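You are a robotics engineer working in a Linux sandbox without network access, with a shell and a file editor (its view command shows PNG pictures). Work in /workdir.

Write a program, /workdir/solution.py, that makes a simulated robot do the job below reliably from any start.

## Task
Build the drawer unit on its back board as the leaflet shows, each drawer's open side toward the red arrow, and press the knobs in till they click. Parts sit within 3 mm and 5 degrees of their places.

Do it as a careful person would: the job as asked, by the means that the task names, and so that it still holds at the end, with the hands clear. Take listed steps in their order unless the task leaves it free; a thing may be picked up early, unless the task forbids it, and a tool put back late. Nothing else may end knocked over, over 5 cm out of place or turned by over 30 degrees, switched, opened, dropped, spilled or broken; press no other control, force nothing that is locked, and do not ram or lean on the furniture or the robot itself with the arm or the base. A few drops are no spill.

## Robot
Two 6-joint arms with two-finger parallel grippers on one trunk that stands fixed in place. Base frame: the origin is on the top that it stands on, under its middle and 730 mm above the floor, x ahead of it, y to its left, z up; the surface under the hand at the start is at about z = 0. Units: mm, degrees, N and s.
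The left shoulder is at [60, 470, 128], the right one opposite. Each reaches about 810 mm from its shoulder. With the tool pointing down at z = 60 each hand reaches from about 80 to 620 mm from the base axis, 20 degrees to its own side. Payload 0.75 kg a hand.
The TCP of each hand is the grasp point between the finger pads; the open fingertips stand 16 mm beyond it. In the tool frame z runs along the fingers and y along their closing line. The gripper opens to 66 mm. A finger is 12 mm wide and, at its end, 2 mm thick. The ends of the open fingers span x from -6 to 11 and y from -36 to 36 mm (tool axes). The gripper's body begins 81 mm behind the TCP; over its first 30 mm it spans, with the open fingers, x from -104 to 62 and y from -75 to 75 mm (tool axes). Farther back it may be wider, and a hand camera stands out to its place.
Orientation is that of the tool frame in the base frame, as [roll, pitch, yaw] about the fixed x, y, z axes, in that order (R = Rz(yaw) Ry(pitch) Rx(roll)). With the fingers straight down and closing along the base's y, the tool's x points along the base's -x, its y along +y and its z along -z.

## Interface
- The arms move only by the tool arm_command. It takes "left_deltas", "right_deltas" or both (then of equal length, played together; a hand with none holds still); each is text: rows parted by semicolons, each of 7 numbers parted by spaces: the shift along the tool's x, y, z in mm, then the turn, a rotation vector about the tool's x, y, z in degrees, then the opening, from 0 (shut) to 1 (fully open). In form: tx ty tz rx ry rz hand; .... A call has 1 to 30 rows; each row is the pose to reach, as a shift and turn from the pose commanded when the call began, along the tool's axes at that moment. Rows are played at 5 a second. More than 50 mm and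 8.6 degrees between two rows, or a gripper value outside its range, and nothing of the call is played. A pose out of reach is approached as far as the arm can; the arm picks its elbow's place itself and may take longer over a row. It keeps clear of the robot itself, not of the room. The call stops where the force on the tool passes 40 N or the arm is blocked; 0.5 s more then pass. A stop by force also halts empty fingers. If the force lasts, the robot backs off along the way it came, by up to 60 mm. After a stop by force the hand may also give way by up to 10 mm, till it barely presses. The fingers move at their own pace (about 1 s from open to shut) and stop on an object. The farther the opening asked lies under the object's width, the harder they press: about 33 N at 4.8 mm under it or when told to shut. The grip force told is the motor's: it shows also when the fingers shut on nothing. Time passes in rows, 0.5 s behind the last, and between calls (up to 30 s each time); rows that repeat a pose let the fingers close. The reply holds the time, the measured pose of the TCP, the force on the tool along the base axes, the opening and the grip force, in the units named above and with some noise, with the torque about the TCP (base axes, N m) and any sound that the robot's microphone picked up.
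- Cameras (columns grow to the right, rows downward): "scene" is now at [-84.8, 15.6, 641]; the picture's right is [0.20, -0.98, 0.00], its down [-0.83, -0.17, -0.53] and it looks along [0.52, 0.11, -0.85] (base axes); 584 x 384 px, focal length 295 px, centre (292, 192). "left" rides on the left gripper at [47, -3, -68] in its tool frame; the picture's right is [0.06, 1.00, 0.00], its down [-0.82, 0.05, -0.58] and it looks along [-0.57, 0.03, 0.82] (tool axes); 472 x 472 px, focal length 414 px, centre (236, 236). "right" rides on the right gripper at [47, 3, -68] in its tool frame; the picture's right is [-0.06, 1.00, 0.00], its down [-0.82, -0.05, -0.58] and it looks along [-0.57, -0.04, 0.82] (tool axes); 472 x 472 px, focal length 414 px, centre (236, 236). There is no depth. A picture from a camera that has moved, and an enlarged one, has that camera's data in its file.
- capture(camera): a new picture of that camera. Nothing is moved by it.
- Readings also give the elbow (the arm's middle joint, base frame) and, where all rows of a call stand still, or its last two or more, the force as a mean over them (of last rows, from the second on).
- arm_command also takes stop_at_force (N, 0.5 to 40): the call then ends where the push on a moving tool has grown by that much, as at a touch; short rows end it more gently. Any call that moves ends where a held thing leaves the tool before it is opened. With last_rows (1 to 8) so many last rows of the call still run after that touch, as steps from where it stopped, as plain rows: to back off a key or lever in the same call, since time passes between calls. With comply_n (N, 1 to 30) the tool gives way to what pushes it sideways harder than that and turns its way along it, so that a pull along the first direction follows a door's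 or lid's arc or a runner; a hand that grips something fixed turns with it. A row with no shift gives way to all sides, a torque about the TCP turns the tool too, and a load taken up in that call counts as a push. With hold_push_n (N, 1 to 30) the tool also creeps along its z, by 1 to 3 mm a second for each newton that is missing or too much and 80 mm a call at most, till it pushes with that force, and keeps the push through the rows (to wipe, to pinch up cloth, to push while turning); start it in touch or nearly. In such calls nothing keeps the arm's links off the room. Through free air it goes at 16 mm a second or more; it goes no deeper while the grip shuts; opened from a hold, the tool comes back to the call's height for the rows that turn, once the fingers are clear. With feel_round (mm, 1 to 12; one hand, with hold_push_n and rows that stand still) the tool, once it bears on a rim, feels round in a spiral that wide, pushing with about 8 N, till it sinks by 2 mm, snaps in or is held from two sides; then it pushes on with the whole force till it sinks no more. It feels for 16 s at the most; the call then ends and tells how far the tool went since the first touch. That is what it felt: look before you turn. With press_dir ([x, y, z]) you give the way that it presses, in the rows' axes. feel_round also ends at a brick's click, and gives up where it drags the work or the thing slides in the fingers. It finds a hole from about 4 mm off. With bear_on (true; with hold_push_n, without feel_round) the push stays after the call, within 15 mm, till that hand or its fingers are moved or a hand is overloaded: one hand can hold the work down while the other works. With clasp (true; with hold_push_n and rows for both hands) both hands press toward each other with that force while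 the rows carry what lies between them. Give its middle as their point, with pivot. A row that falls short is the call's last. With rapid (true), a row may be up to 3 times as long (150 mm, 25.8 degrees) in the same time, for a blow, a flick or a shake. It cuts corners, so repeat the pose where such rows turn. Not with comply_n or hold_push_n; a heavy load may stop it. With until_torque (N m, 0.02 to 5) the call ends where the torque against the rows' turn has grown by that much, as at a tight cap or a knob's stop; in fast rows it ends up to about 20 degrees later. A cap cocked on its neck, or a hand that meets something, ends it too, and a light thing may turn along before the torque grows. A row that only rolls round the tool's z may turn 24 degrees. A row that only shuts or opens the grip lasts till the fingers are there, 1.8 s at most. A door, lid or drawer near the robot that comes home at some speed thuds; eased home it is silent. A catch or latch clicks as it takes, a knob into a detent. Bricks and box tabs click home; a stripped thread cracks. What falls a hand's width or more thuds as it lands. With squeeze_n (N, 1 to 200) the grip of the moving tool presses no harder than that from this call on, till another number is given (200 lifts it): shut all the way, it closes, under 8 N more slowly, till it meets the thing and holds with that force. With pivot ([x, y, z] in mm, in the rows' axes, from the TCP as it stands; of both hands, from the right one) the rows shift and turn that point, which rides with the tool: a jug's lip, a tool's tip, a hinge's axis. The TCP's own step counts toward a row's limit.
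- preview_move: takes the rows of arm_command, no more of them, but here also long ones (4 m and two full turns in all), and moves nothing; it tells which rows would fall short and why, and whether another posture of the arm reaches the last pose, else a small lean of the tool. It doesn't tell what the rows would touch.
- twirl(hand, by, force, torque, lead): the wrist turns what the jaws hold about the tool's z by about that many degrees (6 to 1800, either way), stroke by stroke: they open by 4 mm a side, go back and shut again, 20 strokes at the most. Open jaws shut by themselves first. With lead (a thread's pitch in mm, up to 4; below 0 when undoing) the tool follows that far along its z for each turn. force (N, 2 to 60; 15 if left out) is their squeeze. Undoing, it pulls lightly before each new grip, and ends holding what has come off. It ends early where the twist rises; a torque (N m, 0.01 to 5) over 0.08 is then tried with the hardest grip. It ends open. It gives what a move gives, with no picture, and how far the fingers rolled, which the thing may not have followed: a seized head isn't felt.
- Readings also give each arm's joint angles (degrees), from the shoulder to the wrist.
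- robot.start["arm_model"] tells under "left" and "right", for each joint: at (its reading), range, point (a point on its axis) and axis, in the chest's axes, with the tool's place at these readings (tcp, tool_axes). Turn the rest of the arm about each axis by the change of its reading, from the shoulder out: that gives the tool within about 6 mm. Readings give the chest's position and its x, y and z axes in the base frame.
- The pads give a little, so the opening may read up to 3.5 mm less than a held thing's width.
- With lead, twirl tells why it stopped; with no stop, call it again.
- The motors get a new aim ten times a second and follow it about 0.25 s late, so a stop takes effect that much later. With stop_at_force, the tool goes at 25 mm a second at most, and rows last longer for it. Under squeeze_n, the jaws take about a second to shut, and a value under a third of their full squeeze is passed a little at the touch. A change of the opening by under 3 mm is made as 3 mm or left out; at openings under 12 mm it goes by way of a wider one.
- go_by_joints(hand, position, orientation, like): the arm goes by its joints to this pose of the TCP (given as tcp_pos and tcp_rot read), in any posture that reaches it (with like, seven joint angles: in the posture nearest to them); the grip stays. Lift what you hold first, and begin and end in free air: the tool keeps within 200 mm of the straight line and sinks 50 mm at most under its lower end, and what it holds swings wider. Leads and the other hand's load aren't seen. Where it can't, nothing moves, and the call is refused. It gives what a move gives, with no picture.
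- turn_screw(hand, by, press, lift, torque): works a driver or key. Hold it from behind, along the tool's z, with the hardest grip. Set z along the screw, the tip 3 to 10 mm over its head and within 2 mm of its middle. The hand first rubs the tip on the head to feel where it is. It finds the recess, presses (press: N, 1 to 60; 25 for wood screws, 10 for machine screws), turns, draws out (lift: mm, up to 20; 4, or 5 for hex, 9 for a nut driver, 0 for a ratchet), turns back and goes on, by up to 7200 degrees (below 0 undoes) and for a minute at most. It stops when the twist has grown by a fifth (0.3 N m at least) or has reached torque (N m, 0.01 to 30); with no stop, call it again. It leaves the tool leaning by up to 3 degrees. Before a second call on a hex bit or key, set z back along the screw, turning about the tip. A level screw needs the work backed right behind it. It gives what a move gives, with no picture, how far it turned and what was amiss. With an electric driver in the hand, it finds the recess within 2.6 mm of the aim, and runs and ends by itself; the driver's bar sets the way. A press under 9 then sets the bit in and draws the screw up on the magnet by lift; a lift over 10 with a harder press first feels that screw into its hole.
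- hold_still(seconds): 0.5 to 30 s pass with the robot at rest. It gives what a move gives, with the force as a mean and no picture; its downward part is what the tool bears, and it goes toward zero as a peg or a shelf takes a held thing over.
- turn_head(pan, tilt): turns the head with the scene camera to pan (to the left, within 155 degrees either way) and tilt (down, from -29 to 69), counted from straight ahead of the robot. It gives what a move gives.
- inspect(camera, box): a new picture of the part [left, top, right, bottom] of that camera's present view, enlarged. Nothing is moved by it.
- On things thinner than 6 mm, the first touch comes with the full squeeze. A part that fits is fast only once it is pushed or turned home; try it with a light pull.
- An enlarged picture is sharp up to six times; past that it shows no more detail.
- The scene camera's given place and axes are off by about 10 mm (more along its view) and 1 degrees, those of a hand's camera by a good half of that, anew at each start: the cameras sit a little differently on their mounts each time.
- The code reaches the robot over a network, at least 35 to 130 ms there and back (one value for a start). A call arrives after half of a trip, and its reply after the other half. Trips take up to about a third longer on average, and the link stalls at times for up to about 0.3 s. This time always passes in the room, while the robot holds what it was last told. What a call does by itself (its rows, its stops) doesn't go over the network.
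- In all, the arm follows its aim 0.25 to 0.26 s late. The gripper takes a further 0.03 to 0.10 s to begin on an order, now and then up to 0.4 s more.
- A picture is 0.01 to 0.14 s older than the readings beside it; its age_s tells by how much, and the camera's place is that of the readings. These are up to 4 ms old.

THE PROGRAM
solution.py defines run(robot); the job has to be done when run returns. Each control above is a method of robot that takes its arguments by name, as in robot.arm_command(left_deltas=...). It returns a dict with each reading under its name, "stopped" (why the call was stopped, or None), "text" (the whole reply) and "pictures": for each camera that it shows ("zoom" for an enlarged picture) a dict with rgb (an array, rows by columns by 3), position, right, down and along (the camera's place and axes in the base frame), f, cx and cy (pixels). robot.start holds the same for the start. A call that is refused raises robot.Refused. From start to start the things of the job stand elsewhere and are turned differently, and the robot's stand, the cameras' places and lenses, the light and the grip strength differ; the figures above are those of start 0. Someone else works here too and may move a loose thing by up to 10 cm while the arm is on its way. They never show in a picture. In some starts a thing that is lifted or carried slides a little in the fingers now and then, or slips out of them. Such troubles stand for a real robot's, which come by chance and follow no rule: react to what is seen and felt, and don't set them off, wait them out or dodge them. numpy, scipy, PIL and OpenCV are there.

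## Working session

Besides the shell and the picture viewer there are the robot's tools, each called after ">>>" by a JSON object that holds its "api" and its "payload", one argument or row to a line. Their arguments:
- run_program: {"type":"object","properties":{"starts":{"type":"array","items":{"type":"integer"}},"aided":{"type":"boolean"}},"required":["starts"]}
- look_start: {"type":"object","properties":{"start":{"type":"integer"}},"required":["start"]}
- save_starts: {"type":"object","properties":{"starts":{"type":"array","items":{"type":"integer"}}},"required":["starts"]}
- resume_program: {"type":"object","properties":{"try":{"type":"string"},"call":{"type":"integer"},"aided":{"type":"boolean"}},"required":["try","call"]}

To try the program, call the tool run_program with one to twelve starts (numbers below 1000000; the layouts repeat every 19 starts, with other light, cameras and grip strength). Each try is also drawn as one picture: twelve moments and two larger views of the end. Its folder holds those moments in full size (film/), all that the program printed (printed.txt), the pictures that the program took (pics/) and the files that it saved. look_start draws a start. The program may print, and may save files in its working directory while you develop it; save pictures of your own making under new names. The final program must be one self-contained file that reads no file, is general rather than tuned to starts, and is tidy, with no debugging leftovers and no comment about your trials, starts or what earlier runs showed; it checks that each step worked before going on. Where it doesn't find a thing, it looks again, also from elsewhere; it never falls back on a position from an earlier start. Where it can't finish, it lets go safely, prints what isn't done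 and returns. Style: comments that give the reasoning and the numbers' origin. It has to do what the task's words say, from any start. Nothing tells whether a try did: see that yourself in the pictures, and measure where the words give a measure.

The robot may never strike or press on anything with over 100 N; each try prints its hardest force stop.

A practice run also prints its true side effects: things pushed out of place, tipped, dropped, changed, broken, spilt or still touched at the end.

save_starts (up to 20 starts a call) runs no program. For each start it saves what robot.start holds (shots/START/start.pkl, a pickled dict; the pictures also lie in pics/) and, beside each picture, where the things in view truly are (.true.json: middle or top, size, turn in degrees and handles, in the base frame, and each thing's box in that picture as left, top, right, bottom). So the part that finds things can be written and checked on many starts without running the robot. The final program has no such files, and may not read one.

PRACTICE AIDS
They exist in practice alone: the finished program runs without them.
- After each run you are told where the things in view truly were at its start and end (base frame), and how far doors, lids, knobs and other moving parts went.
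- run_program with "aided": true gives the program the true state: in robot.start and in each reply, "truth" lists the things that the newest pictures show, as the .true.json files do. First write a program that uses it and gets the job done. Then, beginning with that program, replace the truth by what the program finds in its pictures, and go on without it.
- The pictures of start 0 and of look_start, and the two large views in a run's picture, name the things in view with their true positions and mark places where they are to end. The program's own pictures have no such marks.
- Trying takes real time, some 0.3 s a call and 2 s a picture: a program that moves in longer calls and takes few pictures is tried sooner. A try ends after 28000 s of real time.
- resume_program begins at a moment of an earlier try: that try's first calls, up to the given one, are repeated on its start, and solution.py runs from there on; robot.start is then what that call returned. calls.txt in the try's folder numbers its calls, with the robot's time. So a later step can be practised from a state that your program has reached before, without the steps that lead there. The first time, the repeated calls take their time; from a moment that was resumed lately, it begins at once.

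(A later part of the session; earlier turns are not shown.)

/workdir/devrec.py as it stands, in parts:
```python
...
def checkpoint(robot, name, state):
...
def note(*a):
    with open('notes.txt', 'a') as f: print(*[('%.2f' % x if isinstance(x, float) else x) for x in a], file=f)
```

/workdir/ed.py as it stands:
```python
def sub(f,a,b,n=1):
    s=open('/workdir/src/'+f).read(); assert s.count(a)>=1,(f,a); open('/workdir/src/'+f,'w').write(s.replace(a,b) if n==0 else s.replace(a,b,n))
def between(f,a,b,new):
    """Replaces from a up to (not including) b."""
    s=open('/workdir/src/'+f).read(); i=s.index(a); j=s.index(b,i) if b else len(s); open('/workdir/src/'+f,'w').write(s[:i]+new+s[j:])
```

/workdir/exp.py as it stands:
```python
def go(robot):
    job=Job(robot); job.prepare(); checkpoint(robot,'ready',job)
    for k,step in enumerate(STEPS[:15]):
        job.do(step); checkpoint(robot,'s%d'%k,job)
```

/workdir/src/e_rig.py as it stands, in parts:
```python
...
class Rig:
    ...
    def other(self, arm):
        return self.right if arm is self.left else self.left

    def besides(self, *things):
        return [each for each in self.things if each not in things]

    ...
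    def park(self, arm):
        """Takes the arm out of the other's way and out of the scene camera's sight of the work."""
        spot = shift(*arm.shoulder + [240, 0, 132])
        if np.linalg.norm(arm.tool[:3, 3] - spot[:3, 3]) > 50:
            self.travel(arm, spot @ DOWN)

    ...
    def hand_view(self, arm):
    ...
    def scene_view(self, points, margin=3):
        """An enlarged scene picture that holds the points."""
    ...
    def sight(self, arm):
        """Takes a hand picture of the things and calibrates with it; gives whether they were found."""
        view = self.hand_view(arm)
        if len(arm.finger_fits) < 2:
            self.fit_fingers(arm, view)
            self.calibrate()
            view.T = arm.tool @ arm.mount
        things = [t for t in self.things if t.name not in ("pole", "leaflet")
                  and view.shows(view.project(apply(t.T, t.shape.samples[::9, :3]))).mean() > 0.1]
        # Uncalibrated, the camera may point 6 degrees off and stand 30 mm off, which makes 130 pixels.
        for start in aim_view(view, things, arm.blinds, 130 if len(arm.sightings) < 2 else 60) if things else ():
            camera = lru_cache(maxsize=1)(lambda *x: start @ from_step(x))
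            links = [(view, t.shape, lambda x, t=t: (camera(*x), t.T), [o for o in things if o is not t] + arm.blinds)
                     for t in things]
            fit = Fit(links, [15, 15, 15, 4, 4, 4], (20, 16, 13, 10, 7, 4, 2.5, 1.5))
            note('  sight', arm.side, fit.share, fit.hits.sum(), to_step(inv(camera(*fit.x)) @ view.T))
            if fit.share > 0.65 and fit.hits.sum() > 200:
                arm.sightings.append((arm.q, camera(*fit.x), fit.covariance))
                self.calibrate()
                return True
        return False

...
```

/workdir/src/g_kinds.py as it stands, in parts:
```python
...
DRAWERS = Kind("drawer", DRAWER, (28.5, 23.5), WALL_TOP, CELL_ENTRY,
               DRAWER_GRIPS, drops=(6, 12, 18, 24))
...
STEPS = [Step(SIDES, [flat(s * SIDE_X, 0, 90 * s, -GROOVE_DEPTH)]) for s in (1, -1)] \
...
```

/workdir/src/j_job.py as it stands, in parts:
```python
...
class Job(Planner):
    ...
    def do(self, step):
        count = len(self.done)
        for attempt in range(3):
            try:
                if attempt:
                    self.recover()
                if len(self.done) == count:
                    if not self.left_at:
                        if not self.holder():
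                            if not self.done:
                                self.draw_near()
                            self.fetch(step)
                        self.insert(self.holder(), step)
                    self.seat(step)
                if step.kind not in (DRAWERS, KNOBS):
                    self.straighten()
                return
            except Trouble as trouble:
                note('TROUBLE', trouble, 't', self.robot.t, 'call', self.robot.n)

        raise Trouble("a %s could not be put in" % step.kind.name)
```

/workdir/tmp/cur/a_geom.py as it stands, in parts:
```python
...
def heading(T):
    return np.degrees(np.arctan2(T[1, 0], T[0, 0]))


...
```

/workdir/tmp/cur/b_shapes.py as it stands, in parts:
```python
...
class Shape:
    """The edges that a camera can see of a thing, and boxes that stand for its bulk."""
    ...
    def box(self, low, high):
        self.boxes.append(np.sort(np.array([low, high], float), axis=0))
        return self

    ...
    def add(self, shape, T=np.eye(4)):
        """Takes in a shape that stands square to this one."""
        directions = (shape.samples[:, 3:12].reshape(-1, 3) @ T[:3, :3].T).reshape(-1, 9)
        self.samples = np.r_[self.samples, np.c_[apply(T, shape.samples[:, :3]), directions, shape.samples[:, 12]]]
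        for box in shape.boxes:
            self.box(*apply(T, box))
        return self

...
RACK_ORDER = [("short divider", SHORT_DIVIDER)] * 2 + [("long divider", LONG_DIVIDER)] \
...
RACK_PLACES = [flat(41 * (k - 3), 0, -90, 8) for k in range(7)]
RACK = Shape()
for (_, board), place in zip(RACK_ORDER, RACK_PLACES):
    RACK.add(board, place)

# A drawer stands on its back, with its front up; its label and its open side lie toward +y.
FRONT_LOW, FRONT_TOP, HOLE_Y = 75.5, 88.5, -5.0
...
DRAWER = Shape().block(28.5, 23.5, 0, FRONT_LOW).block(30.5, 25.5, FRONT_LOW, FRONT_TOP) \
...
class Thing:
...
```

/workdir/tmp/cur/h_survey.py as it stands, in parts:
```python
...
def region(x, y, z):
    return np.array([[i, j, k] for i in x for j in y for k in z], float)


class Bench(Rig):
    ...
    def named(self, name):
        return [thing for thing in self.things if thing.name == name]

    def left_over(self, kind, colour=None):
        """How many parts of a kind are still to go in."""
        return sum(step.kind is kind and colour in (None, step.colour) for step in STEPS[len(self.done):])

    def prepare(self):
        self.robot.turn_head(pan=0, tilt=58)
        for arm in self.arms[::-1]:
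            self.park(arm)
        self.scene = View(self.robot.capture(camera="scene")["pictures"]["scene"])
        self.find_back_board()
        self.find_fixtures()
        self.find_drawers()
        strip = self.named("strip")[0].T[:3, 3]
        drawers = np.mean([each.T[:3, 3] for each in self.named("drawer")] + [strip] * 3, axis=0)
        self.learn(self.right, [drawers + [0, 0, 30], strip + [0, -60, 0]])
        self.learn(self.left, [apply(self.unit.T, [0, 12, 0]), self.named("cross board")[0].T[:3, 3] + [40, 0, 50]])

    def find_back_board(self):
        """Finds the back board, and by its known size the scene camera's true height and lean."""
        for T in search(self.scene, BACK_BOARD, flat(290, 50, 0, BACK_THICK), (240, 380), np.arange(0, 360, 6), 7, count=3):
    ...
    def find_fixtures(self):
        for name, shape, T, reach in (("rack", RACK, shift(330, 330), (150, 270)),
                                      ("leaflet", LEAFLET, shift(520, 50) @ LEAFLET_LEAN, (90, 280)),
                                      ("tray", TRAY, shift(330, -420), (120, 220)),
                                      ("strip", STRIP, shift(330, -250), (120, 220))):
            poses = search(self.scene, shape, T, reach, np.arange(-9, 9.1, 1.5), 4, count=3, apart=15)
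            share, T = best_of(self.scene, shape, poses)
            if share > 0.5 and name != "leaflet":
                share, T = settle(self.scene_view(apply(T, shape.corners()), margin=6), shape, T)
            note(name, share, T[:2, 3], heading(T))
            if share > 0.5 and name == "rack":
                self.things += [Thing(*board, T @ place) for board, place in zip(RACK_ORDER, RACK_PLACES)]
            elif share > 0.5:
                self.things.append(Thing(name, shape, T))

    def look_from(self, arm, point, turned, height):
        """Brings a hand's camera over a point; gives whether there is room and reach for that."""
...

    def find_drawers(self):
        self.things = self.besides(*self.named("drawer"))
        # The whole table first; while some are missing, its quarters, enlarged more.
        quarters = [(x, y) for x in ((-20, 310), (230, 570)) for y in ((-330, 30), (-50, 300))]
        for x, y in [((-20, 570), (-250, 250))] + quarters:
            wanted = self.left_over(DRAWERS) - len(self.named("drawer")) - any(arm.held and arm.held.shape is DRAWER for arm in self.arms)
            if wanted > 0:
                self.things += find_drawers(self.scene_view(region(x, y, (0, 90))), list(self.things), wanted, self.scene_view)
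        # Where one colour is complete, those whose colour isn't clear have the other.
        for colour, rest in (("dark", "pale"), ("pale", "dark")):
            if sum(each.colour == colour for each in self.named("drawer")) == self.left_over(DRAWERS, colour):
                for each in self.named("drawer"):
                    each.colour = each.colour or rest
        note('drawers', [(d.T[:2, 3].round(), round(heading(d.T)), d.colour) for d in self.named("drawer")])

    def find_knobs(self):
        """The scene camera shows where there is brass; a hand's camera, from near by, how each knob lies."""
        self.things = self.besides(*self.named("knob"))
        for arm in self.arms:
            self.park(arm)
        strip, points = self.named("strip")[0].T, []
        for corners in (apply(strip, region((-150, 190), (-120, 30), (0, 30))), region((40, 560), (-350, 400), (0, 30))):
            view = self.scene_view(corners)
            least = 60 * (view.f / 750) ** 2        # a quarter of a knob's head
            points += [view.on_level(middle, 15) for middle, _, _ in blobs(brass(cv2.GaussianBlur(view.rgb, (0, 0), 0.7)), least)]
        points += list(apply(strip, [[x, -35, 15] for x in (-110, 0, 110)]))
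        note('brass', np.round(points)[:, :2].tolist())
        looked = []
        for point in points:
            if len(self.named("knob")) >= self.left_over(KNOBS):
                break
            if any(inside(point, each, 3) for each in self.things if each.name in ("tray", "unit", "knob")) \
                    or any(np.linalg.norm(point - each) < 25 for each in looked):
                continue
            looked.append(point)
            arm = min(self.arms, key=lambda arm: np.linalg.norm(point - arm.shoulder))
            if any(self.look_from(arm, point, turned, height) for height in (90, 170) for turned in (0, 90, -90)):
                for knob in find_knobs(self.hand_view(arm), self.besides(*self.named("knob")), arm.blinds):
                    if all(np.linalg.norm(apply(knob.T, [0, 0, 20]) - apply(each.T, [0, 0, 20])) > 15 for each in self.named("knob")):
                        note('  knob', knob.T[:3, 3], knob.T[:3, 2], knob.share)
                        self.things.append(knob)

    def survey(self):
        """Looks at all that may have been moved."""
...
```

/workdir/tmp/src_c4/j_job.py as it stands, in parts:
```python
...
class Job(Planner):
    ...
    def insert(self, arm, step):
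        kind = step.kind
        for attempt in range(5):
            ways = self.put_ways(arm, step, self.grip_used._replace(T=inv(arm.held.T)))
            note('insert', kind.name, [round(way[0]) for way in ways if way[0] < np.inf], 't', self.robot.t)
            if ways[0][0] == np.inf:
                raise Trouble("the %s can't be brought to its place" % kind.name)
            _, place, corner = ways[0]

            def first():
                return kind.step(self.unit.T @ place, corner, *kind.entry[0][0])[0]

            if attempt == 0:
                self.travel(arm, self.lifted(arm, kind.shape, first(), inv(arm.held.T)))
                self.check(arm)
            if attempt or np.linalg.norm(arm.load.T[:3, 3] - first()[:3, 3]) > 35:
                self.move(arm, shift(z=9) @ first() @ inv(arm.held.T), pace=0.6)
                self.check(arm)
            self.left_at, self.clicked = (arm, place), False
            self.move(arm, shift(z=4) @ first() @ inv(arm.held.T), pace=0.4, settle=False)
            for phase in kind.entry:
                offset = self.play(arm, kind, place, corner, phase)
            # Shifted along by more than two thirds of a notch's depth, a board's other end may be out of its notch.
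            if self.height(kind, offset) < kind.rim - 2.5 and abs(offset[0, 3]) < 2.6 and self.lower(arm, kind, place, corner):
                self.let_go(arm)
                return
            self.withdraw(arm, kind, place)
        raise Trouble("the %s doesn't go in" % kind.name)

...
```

View /workdir/start0/pics/000_scene.png

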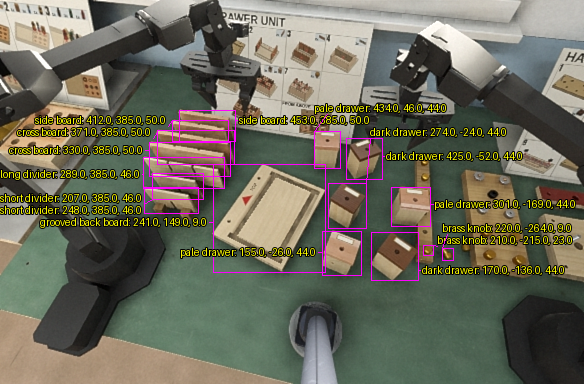

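```bash
cd /workdir && cat ed.py && python3 - <<'EOF'
from ed import *
sub('src/b_shapes.py', '''for (_, board), place in zip(RACK_ORDER, RACK_PLACES):
    RACK.add(board, place)
''', '''for (_, board), place in zip(RACK_ORDER, RACK_PLACES):
    RACK.add(board, place)
RAILS = Shape().box([-148, -45, 0], [148, -25, 30]).box([-148, 25, 0], [148, 45, 30])
''')
sub('src/h_survey.py', '''                self.things += [Thing(*board, T @ place) for board, place in zip(RACK_ORDER, RACK_PLACES)]
''', '''                self.things += [Thing(name, RAILS, T)] + [Thing(*board, T @ place) for board, place in zip(RACK_ORDER, RACK_PLACES)]
''')
sub('src/e_rig.py', '''if t.name not in ("pole", "leaflet")
                  and view.shows''', '''if t.name not in ("pole", "leaflet", "rack")
                  and view.shows''')
between('src/h_survey.py', '    def find_drawers(self):', '    def find_knobs(self):', '''    def missing_drawers(self):
        return self.left_over(DRAWERS) - len(self.named("drawer")) - any(arm.held and arm.held.shape is DRAWER for arm in self.arms)

    def find_drawers(self):
        """The whole table first; while some are missing, its quarters, enlarged more, and then through the hands' cameras."""
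        self.things = self.besides(*self.named("drawer"))
        quarters = [(x, y) for x in ((-20, 310), (230, 570)) for y in ((-330, 30), (-50, 300))]
        for x, y in [((-20, 570), (-250, 250))] + quarters:
            if self.missing_drawers() > 0:
                view = self.scene_view(region(x, y, (0, 90)))
                self.things += find_drawers(view, list(self.things), self.missing_drawers(), self.scene_view)
        for point in region((150, 300, 450), (-170, 0, 170), [FRONT_TOP]):
            arm = self.nearest_arm(point)
            if self.missing_drawers() > 0 and arm.sightings and any(self.look_from(arm, point, 0, height) for height in (260, 200)):
                view = self.hand_view(arm)
                self.things += find_drawers(view, self.things + arm.blinds, self.missing_drawers(), lambda points: view)
        # Where one colour is complete, those whose colour isn't clear have the other.
        for colour, rest in (("dark", "pale"), ("pale", "dark")):
            if sum(each.colour == colour for each in self.named("drawer")) == self.left_over(DRAWERS, colour):
                for each in self.named("drawer"):
                    each.colour = each.colour or rest
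        note('drawers', [(d.T[:2, 3].round(), round(heading(d.T)), d.colour) for d in self.named("drawer")])

''')
EOF
grep -n "def between" -A8 ed.py; sed -n '/def missing_drawers/,/def find_knobs/p' src/h_survey.py | tail -8
```

```text
def sub(f,a,b,n=1):
    s=open('/workdir/src/'+f).read(); assert s.count(a)>=1,(f,a); open('/workdir/src/'+f,'w').write(s.replace(a,b) if n==0 else s.replace(a,b,n))
def between(f,a,b,new):
    """Replaces from a up to (not including) b."""
    s=open('/workdir/src/'+f).read(); i=s.index(a); j=s.index(b,i) if b else len(s); open('/workdir/src/'+f,'w').write(s[:i]+new+s[j:])
3:def between(f,a,b,new):
4-    """Replaces from a up to (not including) b."""
5-    s=open('/workdir/src/'+f).read(); i=s.index(a); j=s.index(b,i) if b else len(s); open('/workdir/src/'+f,'w').write(s[:i]+new+s[j:])Traceback (most recent call last):
  File "<stdin>", line 2, in <module>
  File "/workdir/ed.py", line 2, in sub
    s=open('/workdir/src/'+f).read(); assert s.count(a)>=1,(f,a); open('/workdir/src/'+f,'w').write(s.replace(a,b) if n==0 else s.replace(a,b,n))
      ~~~~^^^^^^^^^^^^^^^^^^^
FileNotFoundError: [Errno 2] No such file or directory: '/workdir/src/src/b_shapes.py'
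```

```bash
cd /workdir && python3 - <<'EOF'
from ed import *
sub('b_shapes.py', '''for (_, board), place in zip(RACK_ORDER, RACK_PLACES):
    RACK.add(board, place)
''', '''for (_, board), place in zip(RACK_ORDER, RACK_PLACES):
    RACK.add(board, place)
RAILS = Shape().box([-148, -45, 0], [148, -25, 30]).box([-148, 25, 0], [148, 45, 30])
''')
sub('h_survey.py', '''                self.things += [Thing(*board, T @ place) for board, place in zip(RACK_ORDER, RACK_PLACES)]
''', '''                self.things += [Thing(name, RAILS, T)] + [Thing(*board, T @ place) for board, place in zip(RACK_ORDER, RACK_PLACES)]
''')
sub('e_rig.py', '''if t.name not in ("pole", "leaflet")
                  and view.shows''', '''if t.name not in ("pole", "leaflet", "rack")
                  and view.shows''')
between('h_survey.py', '    def find_drawers(self):', '    def find_knobs(self):', '''    def missing_drawers(self):
        return self.left_over(DRAWERS) - len(self.named("drawer")) - any(arm.held and arm.held.shape is DRAWER for arm in self.arms)

    def find_drawers(self):
        """The whole table first; while some are missing, its quarters, enlarged more, and then through the hands' cameras."""
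        self.things = self.besides(*self.named("drawer"))
        quarters = [(x, y) for x in ((-20, 310), (230, 570)) for y in ((-330, 30), (-50, 300))]
        for x, y in [((-20, 570), (-250, 250))] + quarters:
            if self.missing_drawers() > 0:
                view = self.scene_view(region(x, y, (0, 90)))
                self.things += find_drawers(view, list(self.things), self.missing_drawers(), self.scene_view)
        for point in region((150, 300, 450), (-170, 0, 170), [FRONT_TOP]):
            arm = self.nearest_arm(point)
            if self.missing_drawers() > 0 and arm.sightings and any(self.look_from(arm, point, 0, height) for height in (260, 200)):
                view = self.hand_view(arm)
                self.things += find_drawers(view, self.things + arm.blinds, self.missing_drawers(), lambda points: view)
        # Where one colour is complete, those whose colour isn't clear have the other.
        for colour, rest in (("dark", "pale"), ("pale", "dark")):
            if sum(each.colour == colour for each in self.named("drawer")) == self.left_over(DRAWERS, colour):
                for each in self.named("drawer"):
                    each.colour = each.colour or rest
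        note('drawers', [(d.T[:2, 3].round(), round(heading(d.T)), d.colour) for d in self.named("drawer")])

''')
sub('h_survey.py', '''            arm = min(self.arms, key=lambda arm: np.linalg.norm(point - arm.shoulder))
''', '''            arm = self.nearest_arm(point)
''')
sub('h_survey.py', '''    def left_over(self''', '''    def nearest_arm(self, point):
        return min((arm for arm in self.arms if not arm.held), key=lambda arm: np.linalg.norm(point - arm.shoulder))

    def left_over(self''')
sub('h_survey.py', '''self.named("cross board")[0].T[:3, 3] + [40, 0, 50]])
''', '''self.named("cross board")[0].T[:3, 3] + [40, 0, 50]])
        if self.missing_drawers():
            self.survey()
''')
sub('j_job.py', 'for attempt in range(3):\n            try:', 'for attempt in range(5):\n            try:')
open('exp.py','w').write('''def go(robot):
    job=Job(robot); job.prepare(); checkpoint(robot,'ready',job)
    try:
        for k,step in enumerate(STEPS):
            job.do(step); checkpoint(robot,'s%d'%k,job)
        print('ALL DONE')
    finally:
        for arm in job.arms: job.park(arm)
''')
EOF
./build.sh exp.py && cat tw.py | head -40 && (timeout 550 python3 tw.py "[2,5,14,15,3,18]" 13 2>&1 | tail -20 | cut -c1-220)
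```

```text
2022 solution.py
from dv import *
L=pickle.load(open('tmp/layouts.pkl','rb'))
class R: pass
def world(n):
    r=R(); r.start=pickle.load(open(f'shots/{n}/start.pkl','rb')); r.t=0; j=Job(r); th=L[n]
    b=[t for t in th if 'back' in t['name']][0]; j.unit=Thing('unit',BACK_BOARD,flat(*b['centre'][:2],b['yaw'],18)@shift(y=-12.5)); j.things.append(j.unit)
    ry=[t for t in th if 'divider' in t['name'] or 'side' in t['name']][0]['centre'][1]
    j.things+=[Thing(a,s,shift(330,ry)@T) for (a,s),T in zip(RACK_ORDER,RACK_PLACES)]
    for t in th:
        if 'drawer' in t['name']: d=Thing('drawer',DRAWER,flat(*t['centre'][:2],t['yaw'])); d.colour='dark' if 'dark' in t['name'] else 'pale'; j.things.append(d)
    j.things+=[Thing('strip',STRIP,shift(335,ry-600)),Thing('tray',TRAY,shift(330,ry-760)),Thing('leaflet',LEAFLET,shift(490,b['centre'][1]+20)@LEAFLET_LEAN)]
    rng=np.random.default_rng(n)
    for k in range(6):
        if k in (0,4): T=shift(210+50*k,ry-600)@STANDING
        else:
            for _ in range(200):
                T=flat(210+50*k+rng.uniform(-10,10),ry-600-rng.uniform(25,95),rng.uniform(0,360))@LYING
                if clearance(apply(T,KNOB.cloud(3)),j.things)>2: break
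        j.things.append(Thing('knob',KNOB,T))
    for a in j.arms: a.q=a.reach(shift(300,a.shoulder[1],260)@DOWN)
    return j
if __name__=='__main__':
  for n in eval(sys.argv[1]):
    j=world(n); t=time.time(); out=[]
    w=j.better_place(); out.append('strain %.0f'%j.strain(j.unit.T))
    if w.arm: out.append('MOVE %s %s %d w%d ->%.0f'%(w.arm.side[0],(w.spot-w.T)[:2,3].round(),wrap(heading(w.spot)-heading(w.T)),w.grip.width,j.strain(w.spot))); j.unit.T=w.spot
    for step in STEPS[:int(sys.argv[2])]:
        kind=step.kind; s=''
        for _ in range(3):
            way=j.plan(step,[th for th in j.named(kind.name) if th.colour==step.colour])
            if not way.arm: s+='NONE'; break
            s+='%s%.0f/%d'%(way.arm.side[0],way.cost,round(180-lean(way.T@way.grip.T)))
            if way.spot is None: j.things.remove(way.thing); break
            way.thing.T=way.spot; s+='>'
        if kind is KNOBS: a,T=j.over(apply(j.unit.T@step.places[0],[0,0,28])); s+='p%s%.0f'%(a.side[0],180-lean(T))
        out.append(s); j.unit.shape=Shape().add(j.unit.shape).add(kind.shape,step.places[0])
    print(n,' '.join(out),'%.1fs'%(time.time()-t),flush=True)
2 strain 0 l5/0 l0/0 l4/0 l0/0 l0/0 l3/0 l3/0 l27/30 l19/20 r12/20 r33/50 r25/30 r21/20 8.6s
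5 strain 68 MOVE l [30. 30.] -24 w41 ->9 l4/0 l0/0 l4/0 l0/0 l0/0 l3/0 l3/0 l10/10 l16/10 l37/30 r57/0>l20/0 l50/30 r66/20>l17/10 23.1s
14 strain 107 MOVE l [100.  60.] 0 w9 ->0 l4/0 l0/0 l4/0 l0/0 l0/0 l3/0 l3/0 r42/40 l20/20 l21/40 r38/30 r60/0>l25/10 l37/40 19.8s
15 strain 45 MOVE l [-10.  40.] -8 w9 ->0 l27/0 l4/0 l6/0 l0/0 l0/0 l3/0 l3/0 r20/40 r15/20 r4/10 r29/40 r22/20 r24/10 9.0s
3 strain 0 l8/0 l0/0 l4/0 l0/0 l0/0 l3/0 l3/0 l27/30 l21/20 r24/50 l34/20 r33/50 r26/30 10.9s
18 strain 70 MOVE l [40. 20.] -24 w9 ->13 l4/0 l0/0 l4/0 l0/0 l0/0 l3/0 l3/0 l11/10 l8/0 l21/40 l27/20 l52/50 l40/50 5.9s
```

>>> {"api": "run_program", "payload": {
  "starts": [22,24,33,37,20,26]
}}

```text
start 22: the program ran to its end; ended at 591 s after 525 calls; force stops 0; side effects: cab end2 is still touched; picture: runs/020_start22/film.png
truly, at the start (base frame, mm): grooved back board middle [317.0, 131.0, 9.0], turned -76.0 degrees; short divider middle [207.0, 385.0, 46.0], turned -90.0 degrees; short divider middle [248.0, 385.0, 46.0], turned -90.0 degrees; long divider middle [289.0, 385.0, 46.0], turned -90.0 degrees; cross board middle [330.0, 385.0, 50.0], turned -90.0 degrees; cross board middle [371.0, 385.0, 50.0], turned -90.0 degrees; side board middle [412.0, 385.0, 50.0], turned -90.0 degrees; side board middle [453.0, 385.0, 50.0], turned -90.0 degrees; pale drawer middle [111.0, 35.0, 44.0], turned -71.0 degrees; dark drawer middle [98.0, -83.0, 44.0], turned 20.0 degrees; pale drawer middle [232.0, -109.0, 44.0], turned -104.0 degrees; dark drawer middle [332.0, -86.0, 44.0], turned -108.0 degrees; pale drawer middle [420.0, -55.0, 44.0], turned -96.0 degrees; dark drawer middle [420.0, -152.0, 44.0], turned -98.0 degrees; brass knob middle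 [210.0, -215.0, 23.0], turned 90.0 degrees; brass knob middle [161.0, -257.0, 9.0], turned -119.0 degrees
truly, at the end (base frame, mm): grooved back board middle [311.0, 133.0, 9.0], turned -73.0 degrees; short divider middle [207.0, 385.0, 46.0], turned -90.0 degrees; short divider middle [248.0, 385.0, 46.0], turned -90.0 degrees; long divider middle [289.0, 385.0, 46.0], turned -90.0 degrees; cross board middle [311.0, 472.0, 231.0], turned 0.0 degrees; cross board middle [371.0, 385.0, 50.0], turned -90.0 degrees; side board middle [327.0, 35.0, 52.0], turned 17.0 degrees; side board middle [269.0, 229.0, 52.0], turned -163.0 degrees; pale drawer middle [111.0, 35.0, 44.0], turned -71.0 degrees; dark drawer middle [98.0, -83.0, 44.0], turned 20.0 degrees; pale drawer middle [232.0, -109.0, 44.0], turned -104.0 degrees; dark drawer middle [332.0, -86.0, 44.0], turned -108.0 degrees; pale drawer middle [420.0, -55.0, 44.0], turned -96.0 degrees; dark drawer middle [420.0, -152.0, 44.0], turned -98.0 degrees; brass knob middle [210.0, -215.0, 23.0], turned 90.0 degrees; brass knob middle [161.0, -257.0, 9.0], turned -119.0 degrees
Trouble('a cross board could not be put in')
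real 1041 sim 591 calls 525

start 24: the program ran to its end; ended at 1093 s after 543 calls; force stops 0; side effects: none; picture: runs/020_start24/film.png
truly, at the start (base frame, mm): grooved back board middle [207.0, 114.0, 9.0], turned -1.0 degrees; short divider middle [207.0, 385.0, 46.0], turned -90.0 degrees; short divider middle [248.0, 385.0, 46.0], turned -90.0 degrees; long divider middle [289.0, 385.0, 46.0], turned -90.0 degrees; cross board middle [330.0, 385.0, 50.0], turned -90.0 degrees; cross board middle [371.0, 385.0, 50.0], turned -90.0 degrees; side board middle [412.0, 385.0, 50.0], turned -90.0 degrees; side board middle [453.0, 385.0, 50.0], turned -90.0 degrees; pale drawer middle [229.0, -49.0, 44.0], turned -85.0 degrees; dark drawer middle [125.0, -79.0, 44.0], turned -62.0 degrees; pale drawer middle [291.0, -165.0, 44.0], turned -106.0 degrees; dark drawer middle [380.0, 28.0, 44.0], turned -75.0 degrees; pale drawer middle [480.0, -43.0, 44.0], turned -119.0 degrees; dark drawer middle [361.0, -62.0, 44.0], turned 4.0 degrees; brass knob middle [210.0, -215.0, 23.0], turned 90.0 degrees; brass knob middle [273.0, -297.0, 9.0], turned 46.0 degrees
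truly, at the end (base frame, mm): grooved back board middle [239.0, 144.0, 9.0], turned -24.0 degrees; short divider middle [207.0, 385.0, 46.0], turned -90.0 degrees; short divider middle [246.0, 395.0, 46.0], turned -90.0 degrees; long divider middle [287.0, 385.0, 46.0], turned -90.0 degrees; cross board middle [183.0, 220.0, 58.0], turned -113.0 degrees; cross board middle [371.0, 385.0, 50.0], turned -90.0 degrees; side board middle [139.0, 174.0, 52.0], turned -114.0 degrees; side board middle [325.0, 94.0, 52.0], turned 66.0 degrees; pale drawer middle [229.0, -49.0, 44.0], turned -85.0 degrees; dark drawer middle [125.0, -79.0, 44.0], turned -62.0 degrees; pale drawer middle [291.0, -165.0, 44.0], turned -106.0 degrees; dark drawer middle [380.0, 28.0, 44.0], turned -75.0 degrees; pale drawer middle [480.0, -43.0, 44.0], turned -119.0 degrees; dark drawer middle [361.0, -62.0, 44.0], turned 4.0 degrees; brass knob middle [210.0, -215.0, 23.0], turned 90.0 degrees; brass knob middle [273.0, -297.0, 9.0], turned 46.0 degrees
Trouble('a cross board could not be put in')
real 1533 sim 1092 calls 543

start 33: the program ran to its end; ended at 1186 s after 689 calls; force stops 0; side effects: cab knob6 is still touched; picture: runs/020_start33/film.png
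truly, at the start (base frame, mm): grooved back board middle [186.0, 56.0, 9.0], turned 3.0 degrees; short divider middle [207.0, 335.0, 46.0], turned -90.0 degrees; short divider middle [248.0, 335.0, 46.0], turned -90.0 degrees; long divider middle [289.0, 335.0, 46.0], turned -90.0 degrees; cross board middle [330.0, 335.0, 50.0], turned -90.0 degrees; cross board middle [371.0, 335.0, 50.0], turned -90.0 degrees; side board middle [412.0, 335.0, 50.0], turned -90.0 degrees; side board middle [453.0, 335.0, 50.0], turned -90.0 degrees; pale drawer middle [215.0, -117.0, 44.0], turned -87.0 degrees; dark drawer middle [211.0, -207.0, 44.0], turned -84.0 degrees; pale drawer middle [307.0, -183.0, 44.0], turned -91.0 degrees; dark drawer middle [293.0, -100.0, 44.0], turned -73.0 degrees; pale drawer middle [383.0, -39.0, 44.0], turned -117.0 degrees; dark drawer middle [375.0, -175.0, 44.0], turned -89.0 degrees; brass knob middle [174.0, -281.0, 9.0], turned -132.0 degrees; brass knob middle [168.0, -322.0, 9.0], turned -7.0 degrees
truly, at the end (base frame, mm): grooved back board middle [280.0, 111.0, 9.0], turned 4.0 degrees; short divider middle [314.0, 101.0, 56.0], turned 94.0 degrees; short divider middle [250.0, 97.0, 56.0], turned 94.0 degrees; long divider middle [282.0, 99.0, 56.0], turned 4.0 degrees; cross board middle [278.0, 156.0, 52.0], turned -176.0 degrees; cross board middle [285.0, 42.0, 52.0], turned 4.0 degrees; side board middle [178.0, 92.0, 52.0], turned -86.0 degrees; side board middle [380.0, 106.0, 52.0], turned 94.0 degrees; pale drawer middle [280.0, 126.0, 62.0], turned 4.0 degrees; dark drawer middle [284.0, 73.0, 62.0], turned 4.0 degrees; pale drawer middle [218.0, 67.0, 62.0], turned 3.0 degrees; dark drawer middle [344.0, 130.0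, 62.0], turned 4.0 degrees; pale drawer middle [347.0, 76.0, 62.0], turned 4.0 degrees; dark drawer middle [215.0, 121.0, 62.0], turned 3.0 degrees; brass knob middle [174.0, -281.0, 9.0], turned -132.0 degrees; brass knob middle [168.0, -322.0, 9.0], turned -7.0 degrees
Trouble('a knob could not be put in')
real 1920 sim 1185 calls 689

start 37: the program ran to its end; ended at 188 s after 158 calls; force stops 0; side effects: cab side1 is still touched; picture: runs/020_start37/film.png
truly, at the start (base frame, mm): grooved back board middle [190.0, 159.0, 9.0], turned -168.0 degrees; short divider middle [207.0, 385.0, 46.0], turned -90.0 degrees; short divider middle [248.0, 385.0, 46.0], turned -90.0 degrees; long divider middle [289.0, 385.0, 46.0], turned -90.0 degrees; cross board middle [330.0, 385.0, 50.0], turned -90.0 degrees; cross board middle [371.0, 385.0, 50.0], turned -90.0 degrees; side board middle [412.0, 385.0, 50.0], turned -90.0 degrees; side board middle [453.0, 385.0, 50.0], turned -90.0 degrees; pale drawer middle [204.0, -25.0, 44.0], turned -94.0 degrees; dark drawer middle [203.0, -130.0, 44.0], turned -83.0 degrees; pale drawer middle [325.0, -151.0, 44.0], turned -65.0 degrees; dark drawer middle [372.0, 39.0, 44.0], turned -90.0 degrees; pale drawer middle [342.0, -56.0, 44.0], turned -78.0 degrees; dark drawer middle [450.0, -97.0, 44.0], turned -100.0 degrees; brass knob middle [173.0, -246.0, 9.0], turned -96.0 degrees; brass knob middle [250.0, -300.0, 9.0], turned 39.0 degrees
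truly, at the end (base frame, mm): grooved back board middle [224.0, 177.0, 9.0], turned 170.0 degrees; short divider middle [207.0, 385.0, 46.0], turned -90.0 degrees; short divider middle [248.0, 385.0, 46.0], turned -90.0 degrees; long divider middle [289.0, 385.0, 46.0], turned -90.0 degrees; cross board middle [330.0, 385.0, 50.0], turned -90.0 degrees; cross board middle [371.0, 385.0, 50.0], turned -90.0 degrees; side board middle [412.0, 385.0, 50.0], turned -90.0 degrees; side board middle [294.0, 472.0, 229.0], turned -179.0 degrees; pale drawer middle [204.0, -25.0, 44.0], turned -94.0 degrees; dark drawer middle [203.0, -130.0, 44.0], turned -83.0 degrees; pale drawer middle [325.0, -151.0, 44.0], turned -65.0 degrees; dark drawer middle [372.0, 39.0, 44.0], turned -90.0 degrees; pale drawer middle [342.0, -56.0, 44.0], turned -78.0 degrees; dark drawer middle [450.0, -97.0, 44.0], turned -100.0 degrees; brass knob middle [173.0, -246.0, 9.0], turned -96.0 degrees; brass knob middle [250.0, -300.0, 9.0], turned 39.0 degrees
Trouble('a side board could not be put in')
real 290 sim 188 calls 158

start 20: the program ran to its end; ended at 774 s after 503 calls; force stops 0; side effects: cab end1 is still touched; picture: runs/020_start20/film.png
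truly, at the start (base frame, mm): grooved back board middle [235.0, 129.0, 9.0], turned -173.0 degrees; short divider middle [207.0, 385.0, 46.0], turned -90.0 degrees; short divider middle [248.0, 385.0, 46.0], turned -90.0 degrees; long divider middle [289.0, 385.0, 46.0], turned -90.0 degrees; cross board middle [330.0, 385.0, 50.0], turned -90.0 degrees; cross board middle [371.0, 385.0, 50.0], turned -90.0 degrees; side board middle [412.0, 385.0, 50.0], turned -90.0 degrees; side board middle [453.0, 385.0, 50.0], turned -90.0 degrees; pale drawer middle [212.0, -47.0, 44.0], turned -94.0 degrees; dark drawer middle [135.0, -109.0, 44.0], turned -101.0 degrees; pale drawer middle [262.0, -151.0, 44.0], turned -121.0 degrees; dark drawer middle [300.0, -35.0, 44.0], turned -55.0 degrees; pale drawer middle [435.0, 23.0, 44.0], turned -76.0 degrees; dark drawer middle [463.0, -159.0, 44.0], turned -96.0 degrees; brass knob middle [169.0, -244.0, 9.0], turned -54.0 degrees; brass knob middle [165.0, -281.0, 9.0], turned 92.0 degrees
truly, at the end (base frame, mm): grooved back board middle [249.0, 139.0, 9.0], turned -172.0 degrees; short divider middle [207.0, 385.0, 46.0], turned -90.0 degrees; short divider middle [248.0, 385.0, 46.0], turned -90.0 degrees; long divider middle [287.0, 384.0, 46.0], turned -90.0 degrees; cross board middle [281.0, 241.0, 48.0], turned 37.0 degrees; cross board middle [293.0, 464.0, 216.0], turned 0.0 degrees; side board middle [145.0, 137.0, 52.0], turned -82.0 degrees; side board middle [350.0, 166.0, 52.0], turned 98.0 degrees; pale drawer middle [212.0, -47.0, 44.0], turned -94.0 degrees; dark drawer middle [135.0, -109.0, 44.0], turned -101.0 degrees; pale drawer middle [262.0, -151.0, 44.0], turned -121.0 degrees; dark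 drawer middle [300.0, -35.0, 44.0], turned -55.0 degrees; pale drawer middle [435.0, 23.0, 44.0], turned -76.0 degrees; dark drawer middle [463.0, -159.0, 44.0], turned -96.0 degrees; brass knob middle [169.0, -244.0, 9.0], turned -54.0 degrees; brass knob middle [165.0, -281.0, 9.0], turned 92.0 degrees
Trouble('a cross board could not be put in')
real 1180 sim 774 calls 503

start 26: the program ran to its end; ended at 715 s after 589 calls; force stops 0; side effects: cab end2 is still touched; picture: runs/020_start26/film.png
truly, at the start (base frame, mm): grooved back board middle [318.0, 129.0, 9.0], turned -93.0 degrees; short divider middle [207.0, 385.0, 46.0], turned -90.0 degrees; short divider middle [248.0, 385.0, 46.0], turned -90.0 degrees; long divider middle [289.0, 385.0, 46.0], turned -90.0 degrees; cross board middle [330.0, 385.0, 50.0], turned -90.0 degrees; cross board middle [371.0, 385.0, 50.0], turned -90.0 degrees; side board middle [412.0, 385.0, 50.0], turned -90.0 degrees; side board middle [453.0, 385.0, 50.0], turned -90.0 degrees; pale drawer middle [168.0, 64.0, 44.0], turned -94.0 degrees; dark drawer middle [176.0, -92.0, 44.0], turned -109.0 degrees; pale drawer middle [335.0, -156.0, 44.0], turned 59.0 degrees; dark drawer middle [269.0, -58.0, 44.0], turned -113.0 degrees; pale drawer middle [375.0, -54.0, 44.0], turned -105.0 degrees; dark drawer middle [469.0, -148.0, 44.0], turned -92.0 degrees; brass knob middle [210.0, -215.0, 23.0], turned 90.0 degrees; brass knob middle [215.0, -290.0, 9.0], turned -114.0 degrees
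truly, at the end (base frame, mm): grooved back board middle [317.0, 130.0, 9.0], turned -93.0 degrees; short divider middle [207.0, 385.0, 46.0], turned -90.0 degrees; short divider middle [248.0, 385.0, 46.0], turned -90.0 degrees; long divider middle [289.0, 385.0, 46.0], turned -90.0 degrees; cross board middle [308.0, 473.0, 232.0], turned -179.0 degrees; cross board middle [371.0, 385.0, 50.0], turned -90.0 degrees; side board middle [299.0, 31.0, 52.0], turned -3.0 degrees; side board middle [309.0, 234.0, 52.0], turned 177.0 degrees; pale drawer middle [168.0, 64.0, 44.0], turned -94.0 degrees; dark drawer middle [176.0, -92.0, 44.0], turned -109.0 degrees; pale drawer middle [335.0, -156.0, 44.0], turned 59.0 degrees; dark drawer middle [269.0, -58.0, 44.0], turned -113.0 degrees; pale drawer middle [375.0, -54.0, 44.0], turned -105.0 degrees; dark drawer middle [469.0, -148.0, 44.0], turned -92.0 degrees; brass knob middle [210.0, -215.0, 23.0], turned 90.0 degrees; brass knob middle [215.0, -290.0, 9.0], turned -114.0 degrees
Trouble('a cross board could not be put in')
real 1208 sim 714 calls 589
```

```bash
cd /workdir && for s in 22 24 37 20 26 33; do echo "== $s"; grep -E "^(TROUBLE|draw |plan|insert)|FAULT" runs/020_start$s/notes.txt | cut -c1-130 | awk '{ if ($1=="FAULT") printf " F%s(%s)",$2,$3; else if ($1=="insert") printf " ins"; else printf "\n%s",$0 }'; echo; done
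```

```text
== 22

draw 0.00 inf None
plan side board None 7.32 ('left', array([423.95, 376.51,   8.  ]), 0, 12, False) t 55.70 call 32 ins
plan side board None 0.00 ('left', array([464.95, 376.58,   8.  ]), 0, 12, False) t 94.40 call 55 ins
plan cross board None 4.08 ('left', array([341.95, 376.35,   8.  ]), 0, 12, False) t 126.00 call 77 ins ins F0(-1.30) ins F0(1.30) ins ins ins
TROUBLE the cross board doesn't go in t 240.20 call 170 ins F0(1.30) ins F0(-1.30) ins F0(1.30) ins F0(1.30) ins ins F0(1.30)
TROUBLE the cross board doesn't go in t 326.60 call 259 ins ins ins F0(1.30) ins F0(1.30) ins F0(1.30) ins F0(1.30)
TROUBLE the cross board doesn't go in t 423.10 call 355 ins F0(1.30) ins F0(1.30) ins F0(1.30) ins F0(1.30) ins F0(1.30) ins F0(1.30)
TROUBLE the cross board doesn't go in t 501.60 call 435 ins F0(1.30) ins F0(1.30) ins F0(1.30) ins F0(1.30) ins F0(1.30) ins F0(1.30)
TROUBLE the cross board doesn't go in t 585.00 call 524
== 24

draw 69.62 19.05 ('left', array([ 29.86,  30.14,   0.  ,   0.  ,   0.  , -24.  ]), 41.75, array([ 4.5 , 84.12, 11.  ]))
draw 9.40 inf None
plan side board None 4.63 ('left', array([452.74, 388.04,   8.  ]), 0, 12, False) t 78.60 call 55 ins
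plan side board None 4.76 ('left', array([411.9 , 387.55,   8.  ]), 0, 12, False) t 119.50 call 78 ins
plan cross board None 4.45 ('left', array([330.2 , 386.28,   8.  ]), 0, 12, False) t 150.50 call 100 ins ins F0(-1.30) ins F0(1.30) ins F1(0.80) ins ins
TROUBLE the cross board doesn't go in t 433.70 call 225 ins F0(1.30) ins ins ins ins F0(1.30) ins F0(1.30)
TROUBLE the cross board doesn't go in t 703.40 call 350 ins ins F0(1.30) ins F0(1.30) ins F0(1.30) ins F0(1.30) ins F0(1.30)
TROUBLE the cross board doesn't go in t 956.00 call 463 ins F0(1.30) ins F0(1.30) ins F0(1.30)
TROUBLE the left arm stopped: stopped in row 24 (left hand): the held thing left the tool; the commanded pose is now the measured 
TROUBLE the cross board isn't in its place t 1086.80 call 542
== 37

draw 69.68 16.78 ('left', array([-43.15, -11.76,   0.  ,   0.  ,   0.  , -24.  ]), 9.75, array([-110.12,   -4.5 ,   11.  ]))
draw 15.62 inf None
plan side board None 4.15 ('left', array([464.14, 385.51,   8.  ]), 0, 12, False) t 81.80 call 55 ins
TROUBLE the left hand can't reach a pose t 106.50 call 69 ins
TROUBLE the left hand can't reach a pose t 125.80 call 91 ins
TROUBLE the left hand can't reach a pose t 144.80 call 113 ins
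TROUBLE the left hand can't reach a pose t 163.80 call 135 ins
TROUBLE the left hand can't reach a pose t 182.70 call 157
== 20

draw 21.75 17.00 ('left', array([-21.02,  -7.63,   0.  ,   0.  ,   0.  ,   0.  ]), 9.75, array([-110.12,   -4.5 ,   11.  ]))
draw 3.09 inf None
plan side board None 4.16 ('left', array([404.09, 396.81,   8.  ]), 0, 12, False) t 80.80 call 55 ins
plan side board None 0.00 ('left', array([445.07, 396.84,   8.  ]), 0, 12, False) t 116.10 call 77 ins
plan cross board None 4.34 ('left', array([322.14, 396.83,   8.  ]), 0, 12, False) t 154.20 call 100 ins ins ins F0(1.30) ins F0(1.30) ins F0(1.30) ins
TROUBLE the cross board doesn't go in t 369.40 call 207 ins
TROUBLE the left arm stopped: stopped in row 17 (left hand): the held thing left the tool; the commanded pose is now the measured 
plan cross board None 0.00 ('left', array([363.05, 396.9 ,   8.  ]), 0, 12, False) t 388.00 call 238 ins F0(1.30) ins F0(1.30) ins F0(1.30) ins F0(1.30) ins F0(1.30) ins F0(1.30)
TROUBLE the cross board doesn't go in t 521.00 call 324 ins F0(1.30) ins F0(1.30) ins F0(1.30) ins F0(1.30) ins F0(1.30) ins F0(1.30)
TROUBLE the cross board doesn't go in t 644.60 call 413 ins F0(1.30) ins F0(1.30) ins F0(1.30) ins F0(1.30) ins F0(1.30) ins F0(1.30)
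TROUBLE the cross board doesn't go in t 768.30 call 502
== 26

draw 0.00 inf None
plan side board None 4.08 ('left', array([409.58, 383.32,   8.  ]), 0, 12, False) t 57.00 call 33 ins
plan side board None 0.00 ('left', array([450.58, 383.19,   8.  ]), 0, 12, False) t 90.20 call 55 ins F0(0.80)
TROUBLE the left arm has no free way t 120.60 call 73 ins
plan cross board None 4.24 ('left', array([327.54, 383.55,   8.  ]), 0, 12, False) t 158.40 call 105 ins ins ins F0(1.30) ins ins F0(1.30) ins F0(1.30)
TROUBLE the cross board doesn't go in t 299.10 call 207 ins F0(1.30) ins F0(1.30) ins F0(1.30) ins ins F0(1.30) ins F0(1.30)
TROUBLE the cross board doesn't go in t 400.00 call 302 ins F0(1.30) ins F0(1.30) ins ins F0(1.30) ins F0(1.30) ins F0(1.30)
TROUBLE the cross board doesn't go in t 498.50 call 394 ins F0(1.30) ins F0(1.30) ins ins ins F0(1.30) ins F0(1.30)
TROUBLE the cross board doesn't go in t 606.80 call 493 ins F0(1.30) ins F0(1.30) ins ins F0(1.30) ins F0(1.30) ins F0(1.30)
TROUBLE the cross board doesn't go in t 709.80 call 588
== 33

draw 95.99 17.67 ('left', array([93.69, 54.07,  0.  ,  0.  ,  0.  ,  0.  ]), 9.75, array([110.12,   4.5 ,  11.  ]))
draw 0.00 inf None
plan side board None 4.45 ('left', array([466.43, 326.39,   8.  ]), 0, 12, False) t 87.40 call 57 ins
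plan side board None 4.68 ('left', array([425.53, 325.92,   8.  ]), 0, 12, False) t 130.30 call 80 ins
plan cross board None 4.68 ('left', array([343.87, 325.07,   8.  ]), 0, 12, False) t 168.80 call 103 ins
plan cross board None 0.00 ('left', array([384.7 , 325.56,   8.  ]), 0, 12, False) t 220.20 call 140 ins ins ins F0(1.30) ins ins ins
TROUBLE the cross board doesn't go in t 418.60 call 255 ins ins ins
plan long divider None 0.00 ('left', array([302.95, 324.58,   8.  ]), 0, 6, False) t 522.80 call 334 ins
plan short divider None 2.80 ('left', array([221.  , 323.62,   8.  ]), 0, 6, False) t 573.30 call 371 ins F1(0.80) ins F0(-1.30) ins
plan short divider None 2.80 ('left', array([261.86, 324.03,   8.  ]), 0, 6, False) t 683.70 call 433 ins
plan drawer dark 42.00 ('right', array([ 395.9 , -184.21,    0.  ]), 40, 61, False) t 753.30 call 467 ins
plan drawer pale 20.52 ('left', array([ 235.23, -128.37,    0.  ]), 20, 51, False) t 808.70 call 496 ins
plan drawer dark 21.21 ('left', array([ 313.5 , -109.92,    0.  ]), 40, 51, False) t 854.10 call 521 ins
plan drawer pale 36.44 ('right', array([ 328.59, -192.7 ,    0.  ]), 20, 61, False) t 894.40 call 545 ins
plan drawer dark 58.12 ('right', array([ 232.09, -218.78,    0.  ]), 0, 51, array([250., -70.,   0.])) t 947.90 call 572
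plan drawer dark 23.38 ('left', array([249.96, -70.77,   0.  ]), 10, 51, False) t 986.50 call 587 ins
plan drawer pale 36.43 ('left', array([401.72, -48.56,   0.  ]), 40, 51, False) t 1036.10 call 613 ins
plan knob None 11.54 ('right', array([ 432.09, -275.97,   10.  ]), 40, 18, False) t 1116.80 call 653 ins
plan knob None 11.62 ('right', array([ 481.38, -275.31,   10.  ]), 45, 18, False) t 1165.00 call 677 ins
TROUBLE the knob can't be brought to its place t 1180.50 call 684 ins
TROUBLE the knob can't be brought to its place t 1184.80 call 686 ins
TROUBLE the knob can't be brought to its place t 1184.80 call 687 ins
TROUBLE the knob can't be brought to its place t 1184.80 call 688 ins
TROUBLE the knob can't be brought to its place t 1184.80 call 689
```

```bash
cd /workdir && for s in 22 26; do echo "== $s"; awk '/^plan cross/{p=1} p{print; n++} n>34{exit}' runs/020_start$s/notes.txt | grep -v measure | cut -c1-130; done
```

```text
== 22
plan cross board None 4.08 ('left', array([341.95, 376.35,   8.  ]), 0, 12, False) t 126.00 call 77
  at grip [ 0.64 -1.17  2.35  0.32  0.34 -0.12]
  width 11.30
insert cross board [(0, 0), (0, 0)] t 139.30
  played [  0.43   0.52  80.48 -11.68   2.29   0.19] [ 11.  -11.7   2. ]
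  off [  4.65   0.16  80.48 -12.89  -0.63   0.08]
  played [ 1.68 -0.24 70.24  0.25 -0.73  0.03] [ 1.6 -1.6  3.9]
  off [ 2.89 -0.1  69.63 -0.04 -1.48 -0.03]
insert cross board [(0, 0), (0, 0)] t 166.30
== 26
plan cross board None 4.24 ('left', array([327.54, 383.55,   8.  ]), 0, 12, False) t 158.40 call 105
  at grip [ 0.14  0.61  1.2  -0.37 -0.13  0.17]
  width 11.40
insert cross board [(0, 0), (0, 0)] t 182.10
  played [ -1.62   0.45  82.31 -11.51   2.83   0.52] [ 11.7 -12.5   3. ]
  off [  0.97   0.59  82.1  -11.71   0.72   0.01]
  played [ 1.51  0.79 70.98  0.6  -0.56 -0.01] [0.  1.  2.1]
  off [ 3.41  0.41 70.71  0.44 -1.87  0.12]
insert cross board [(0, 0), (0, 0)] t 210.00
```

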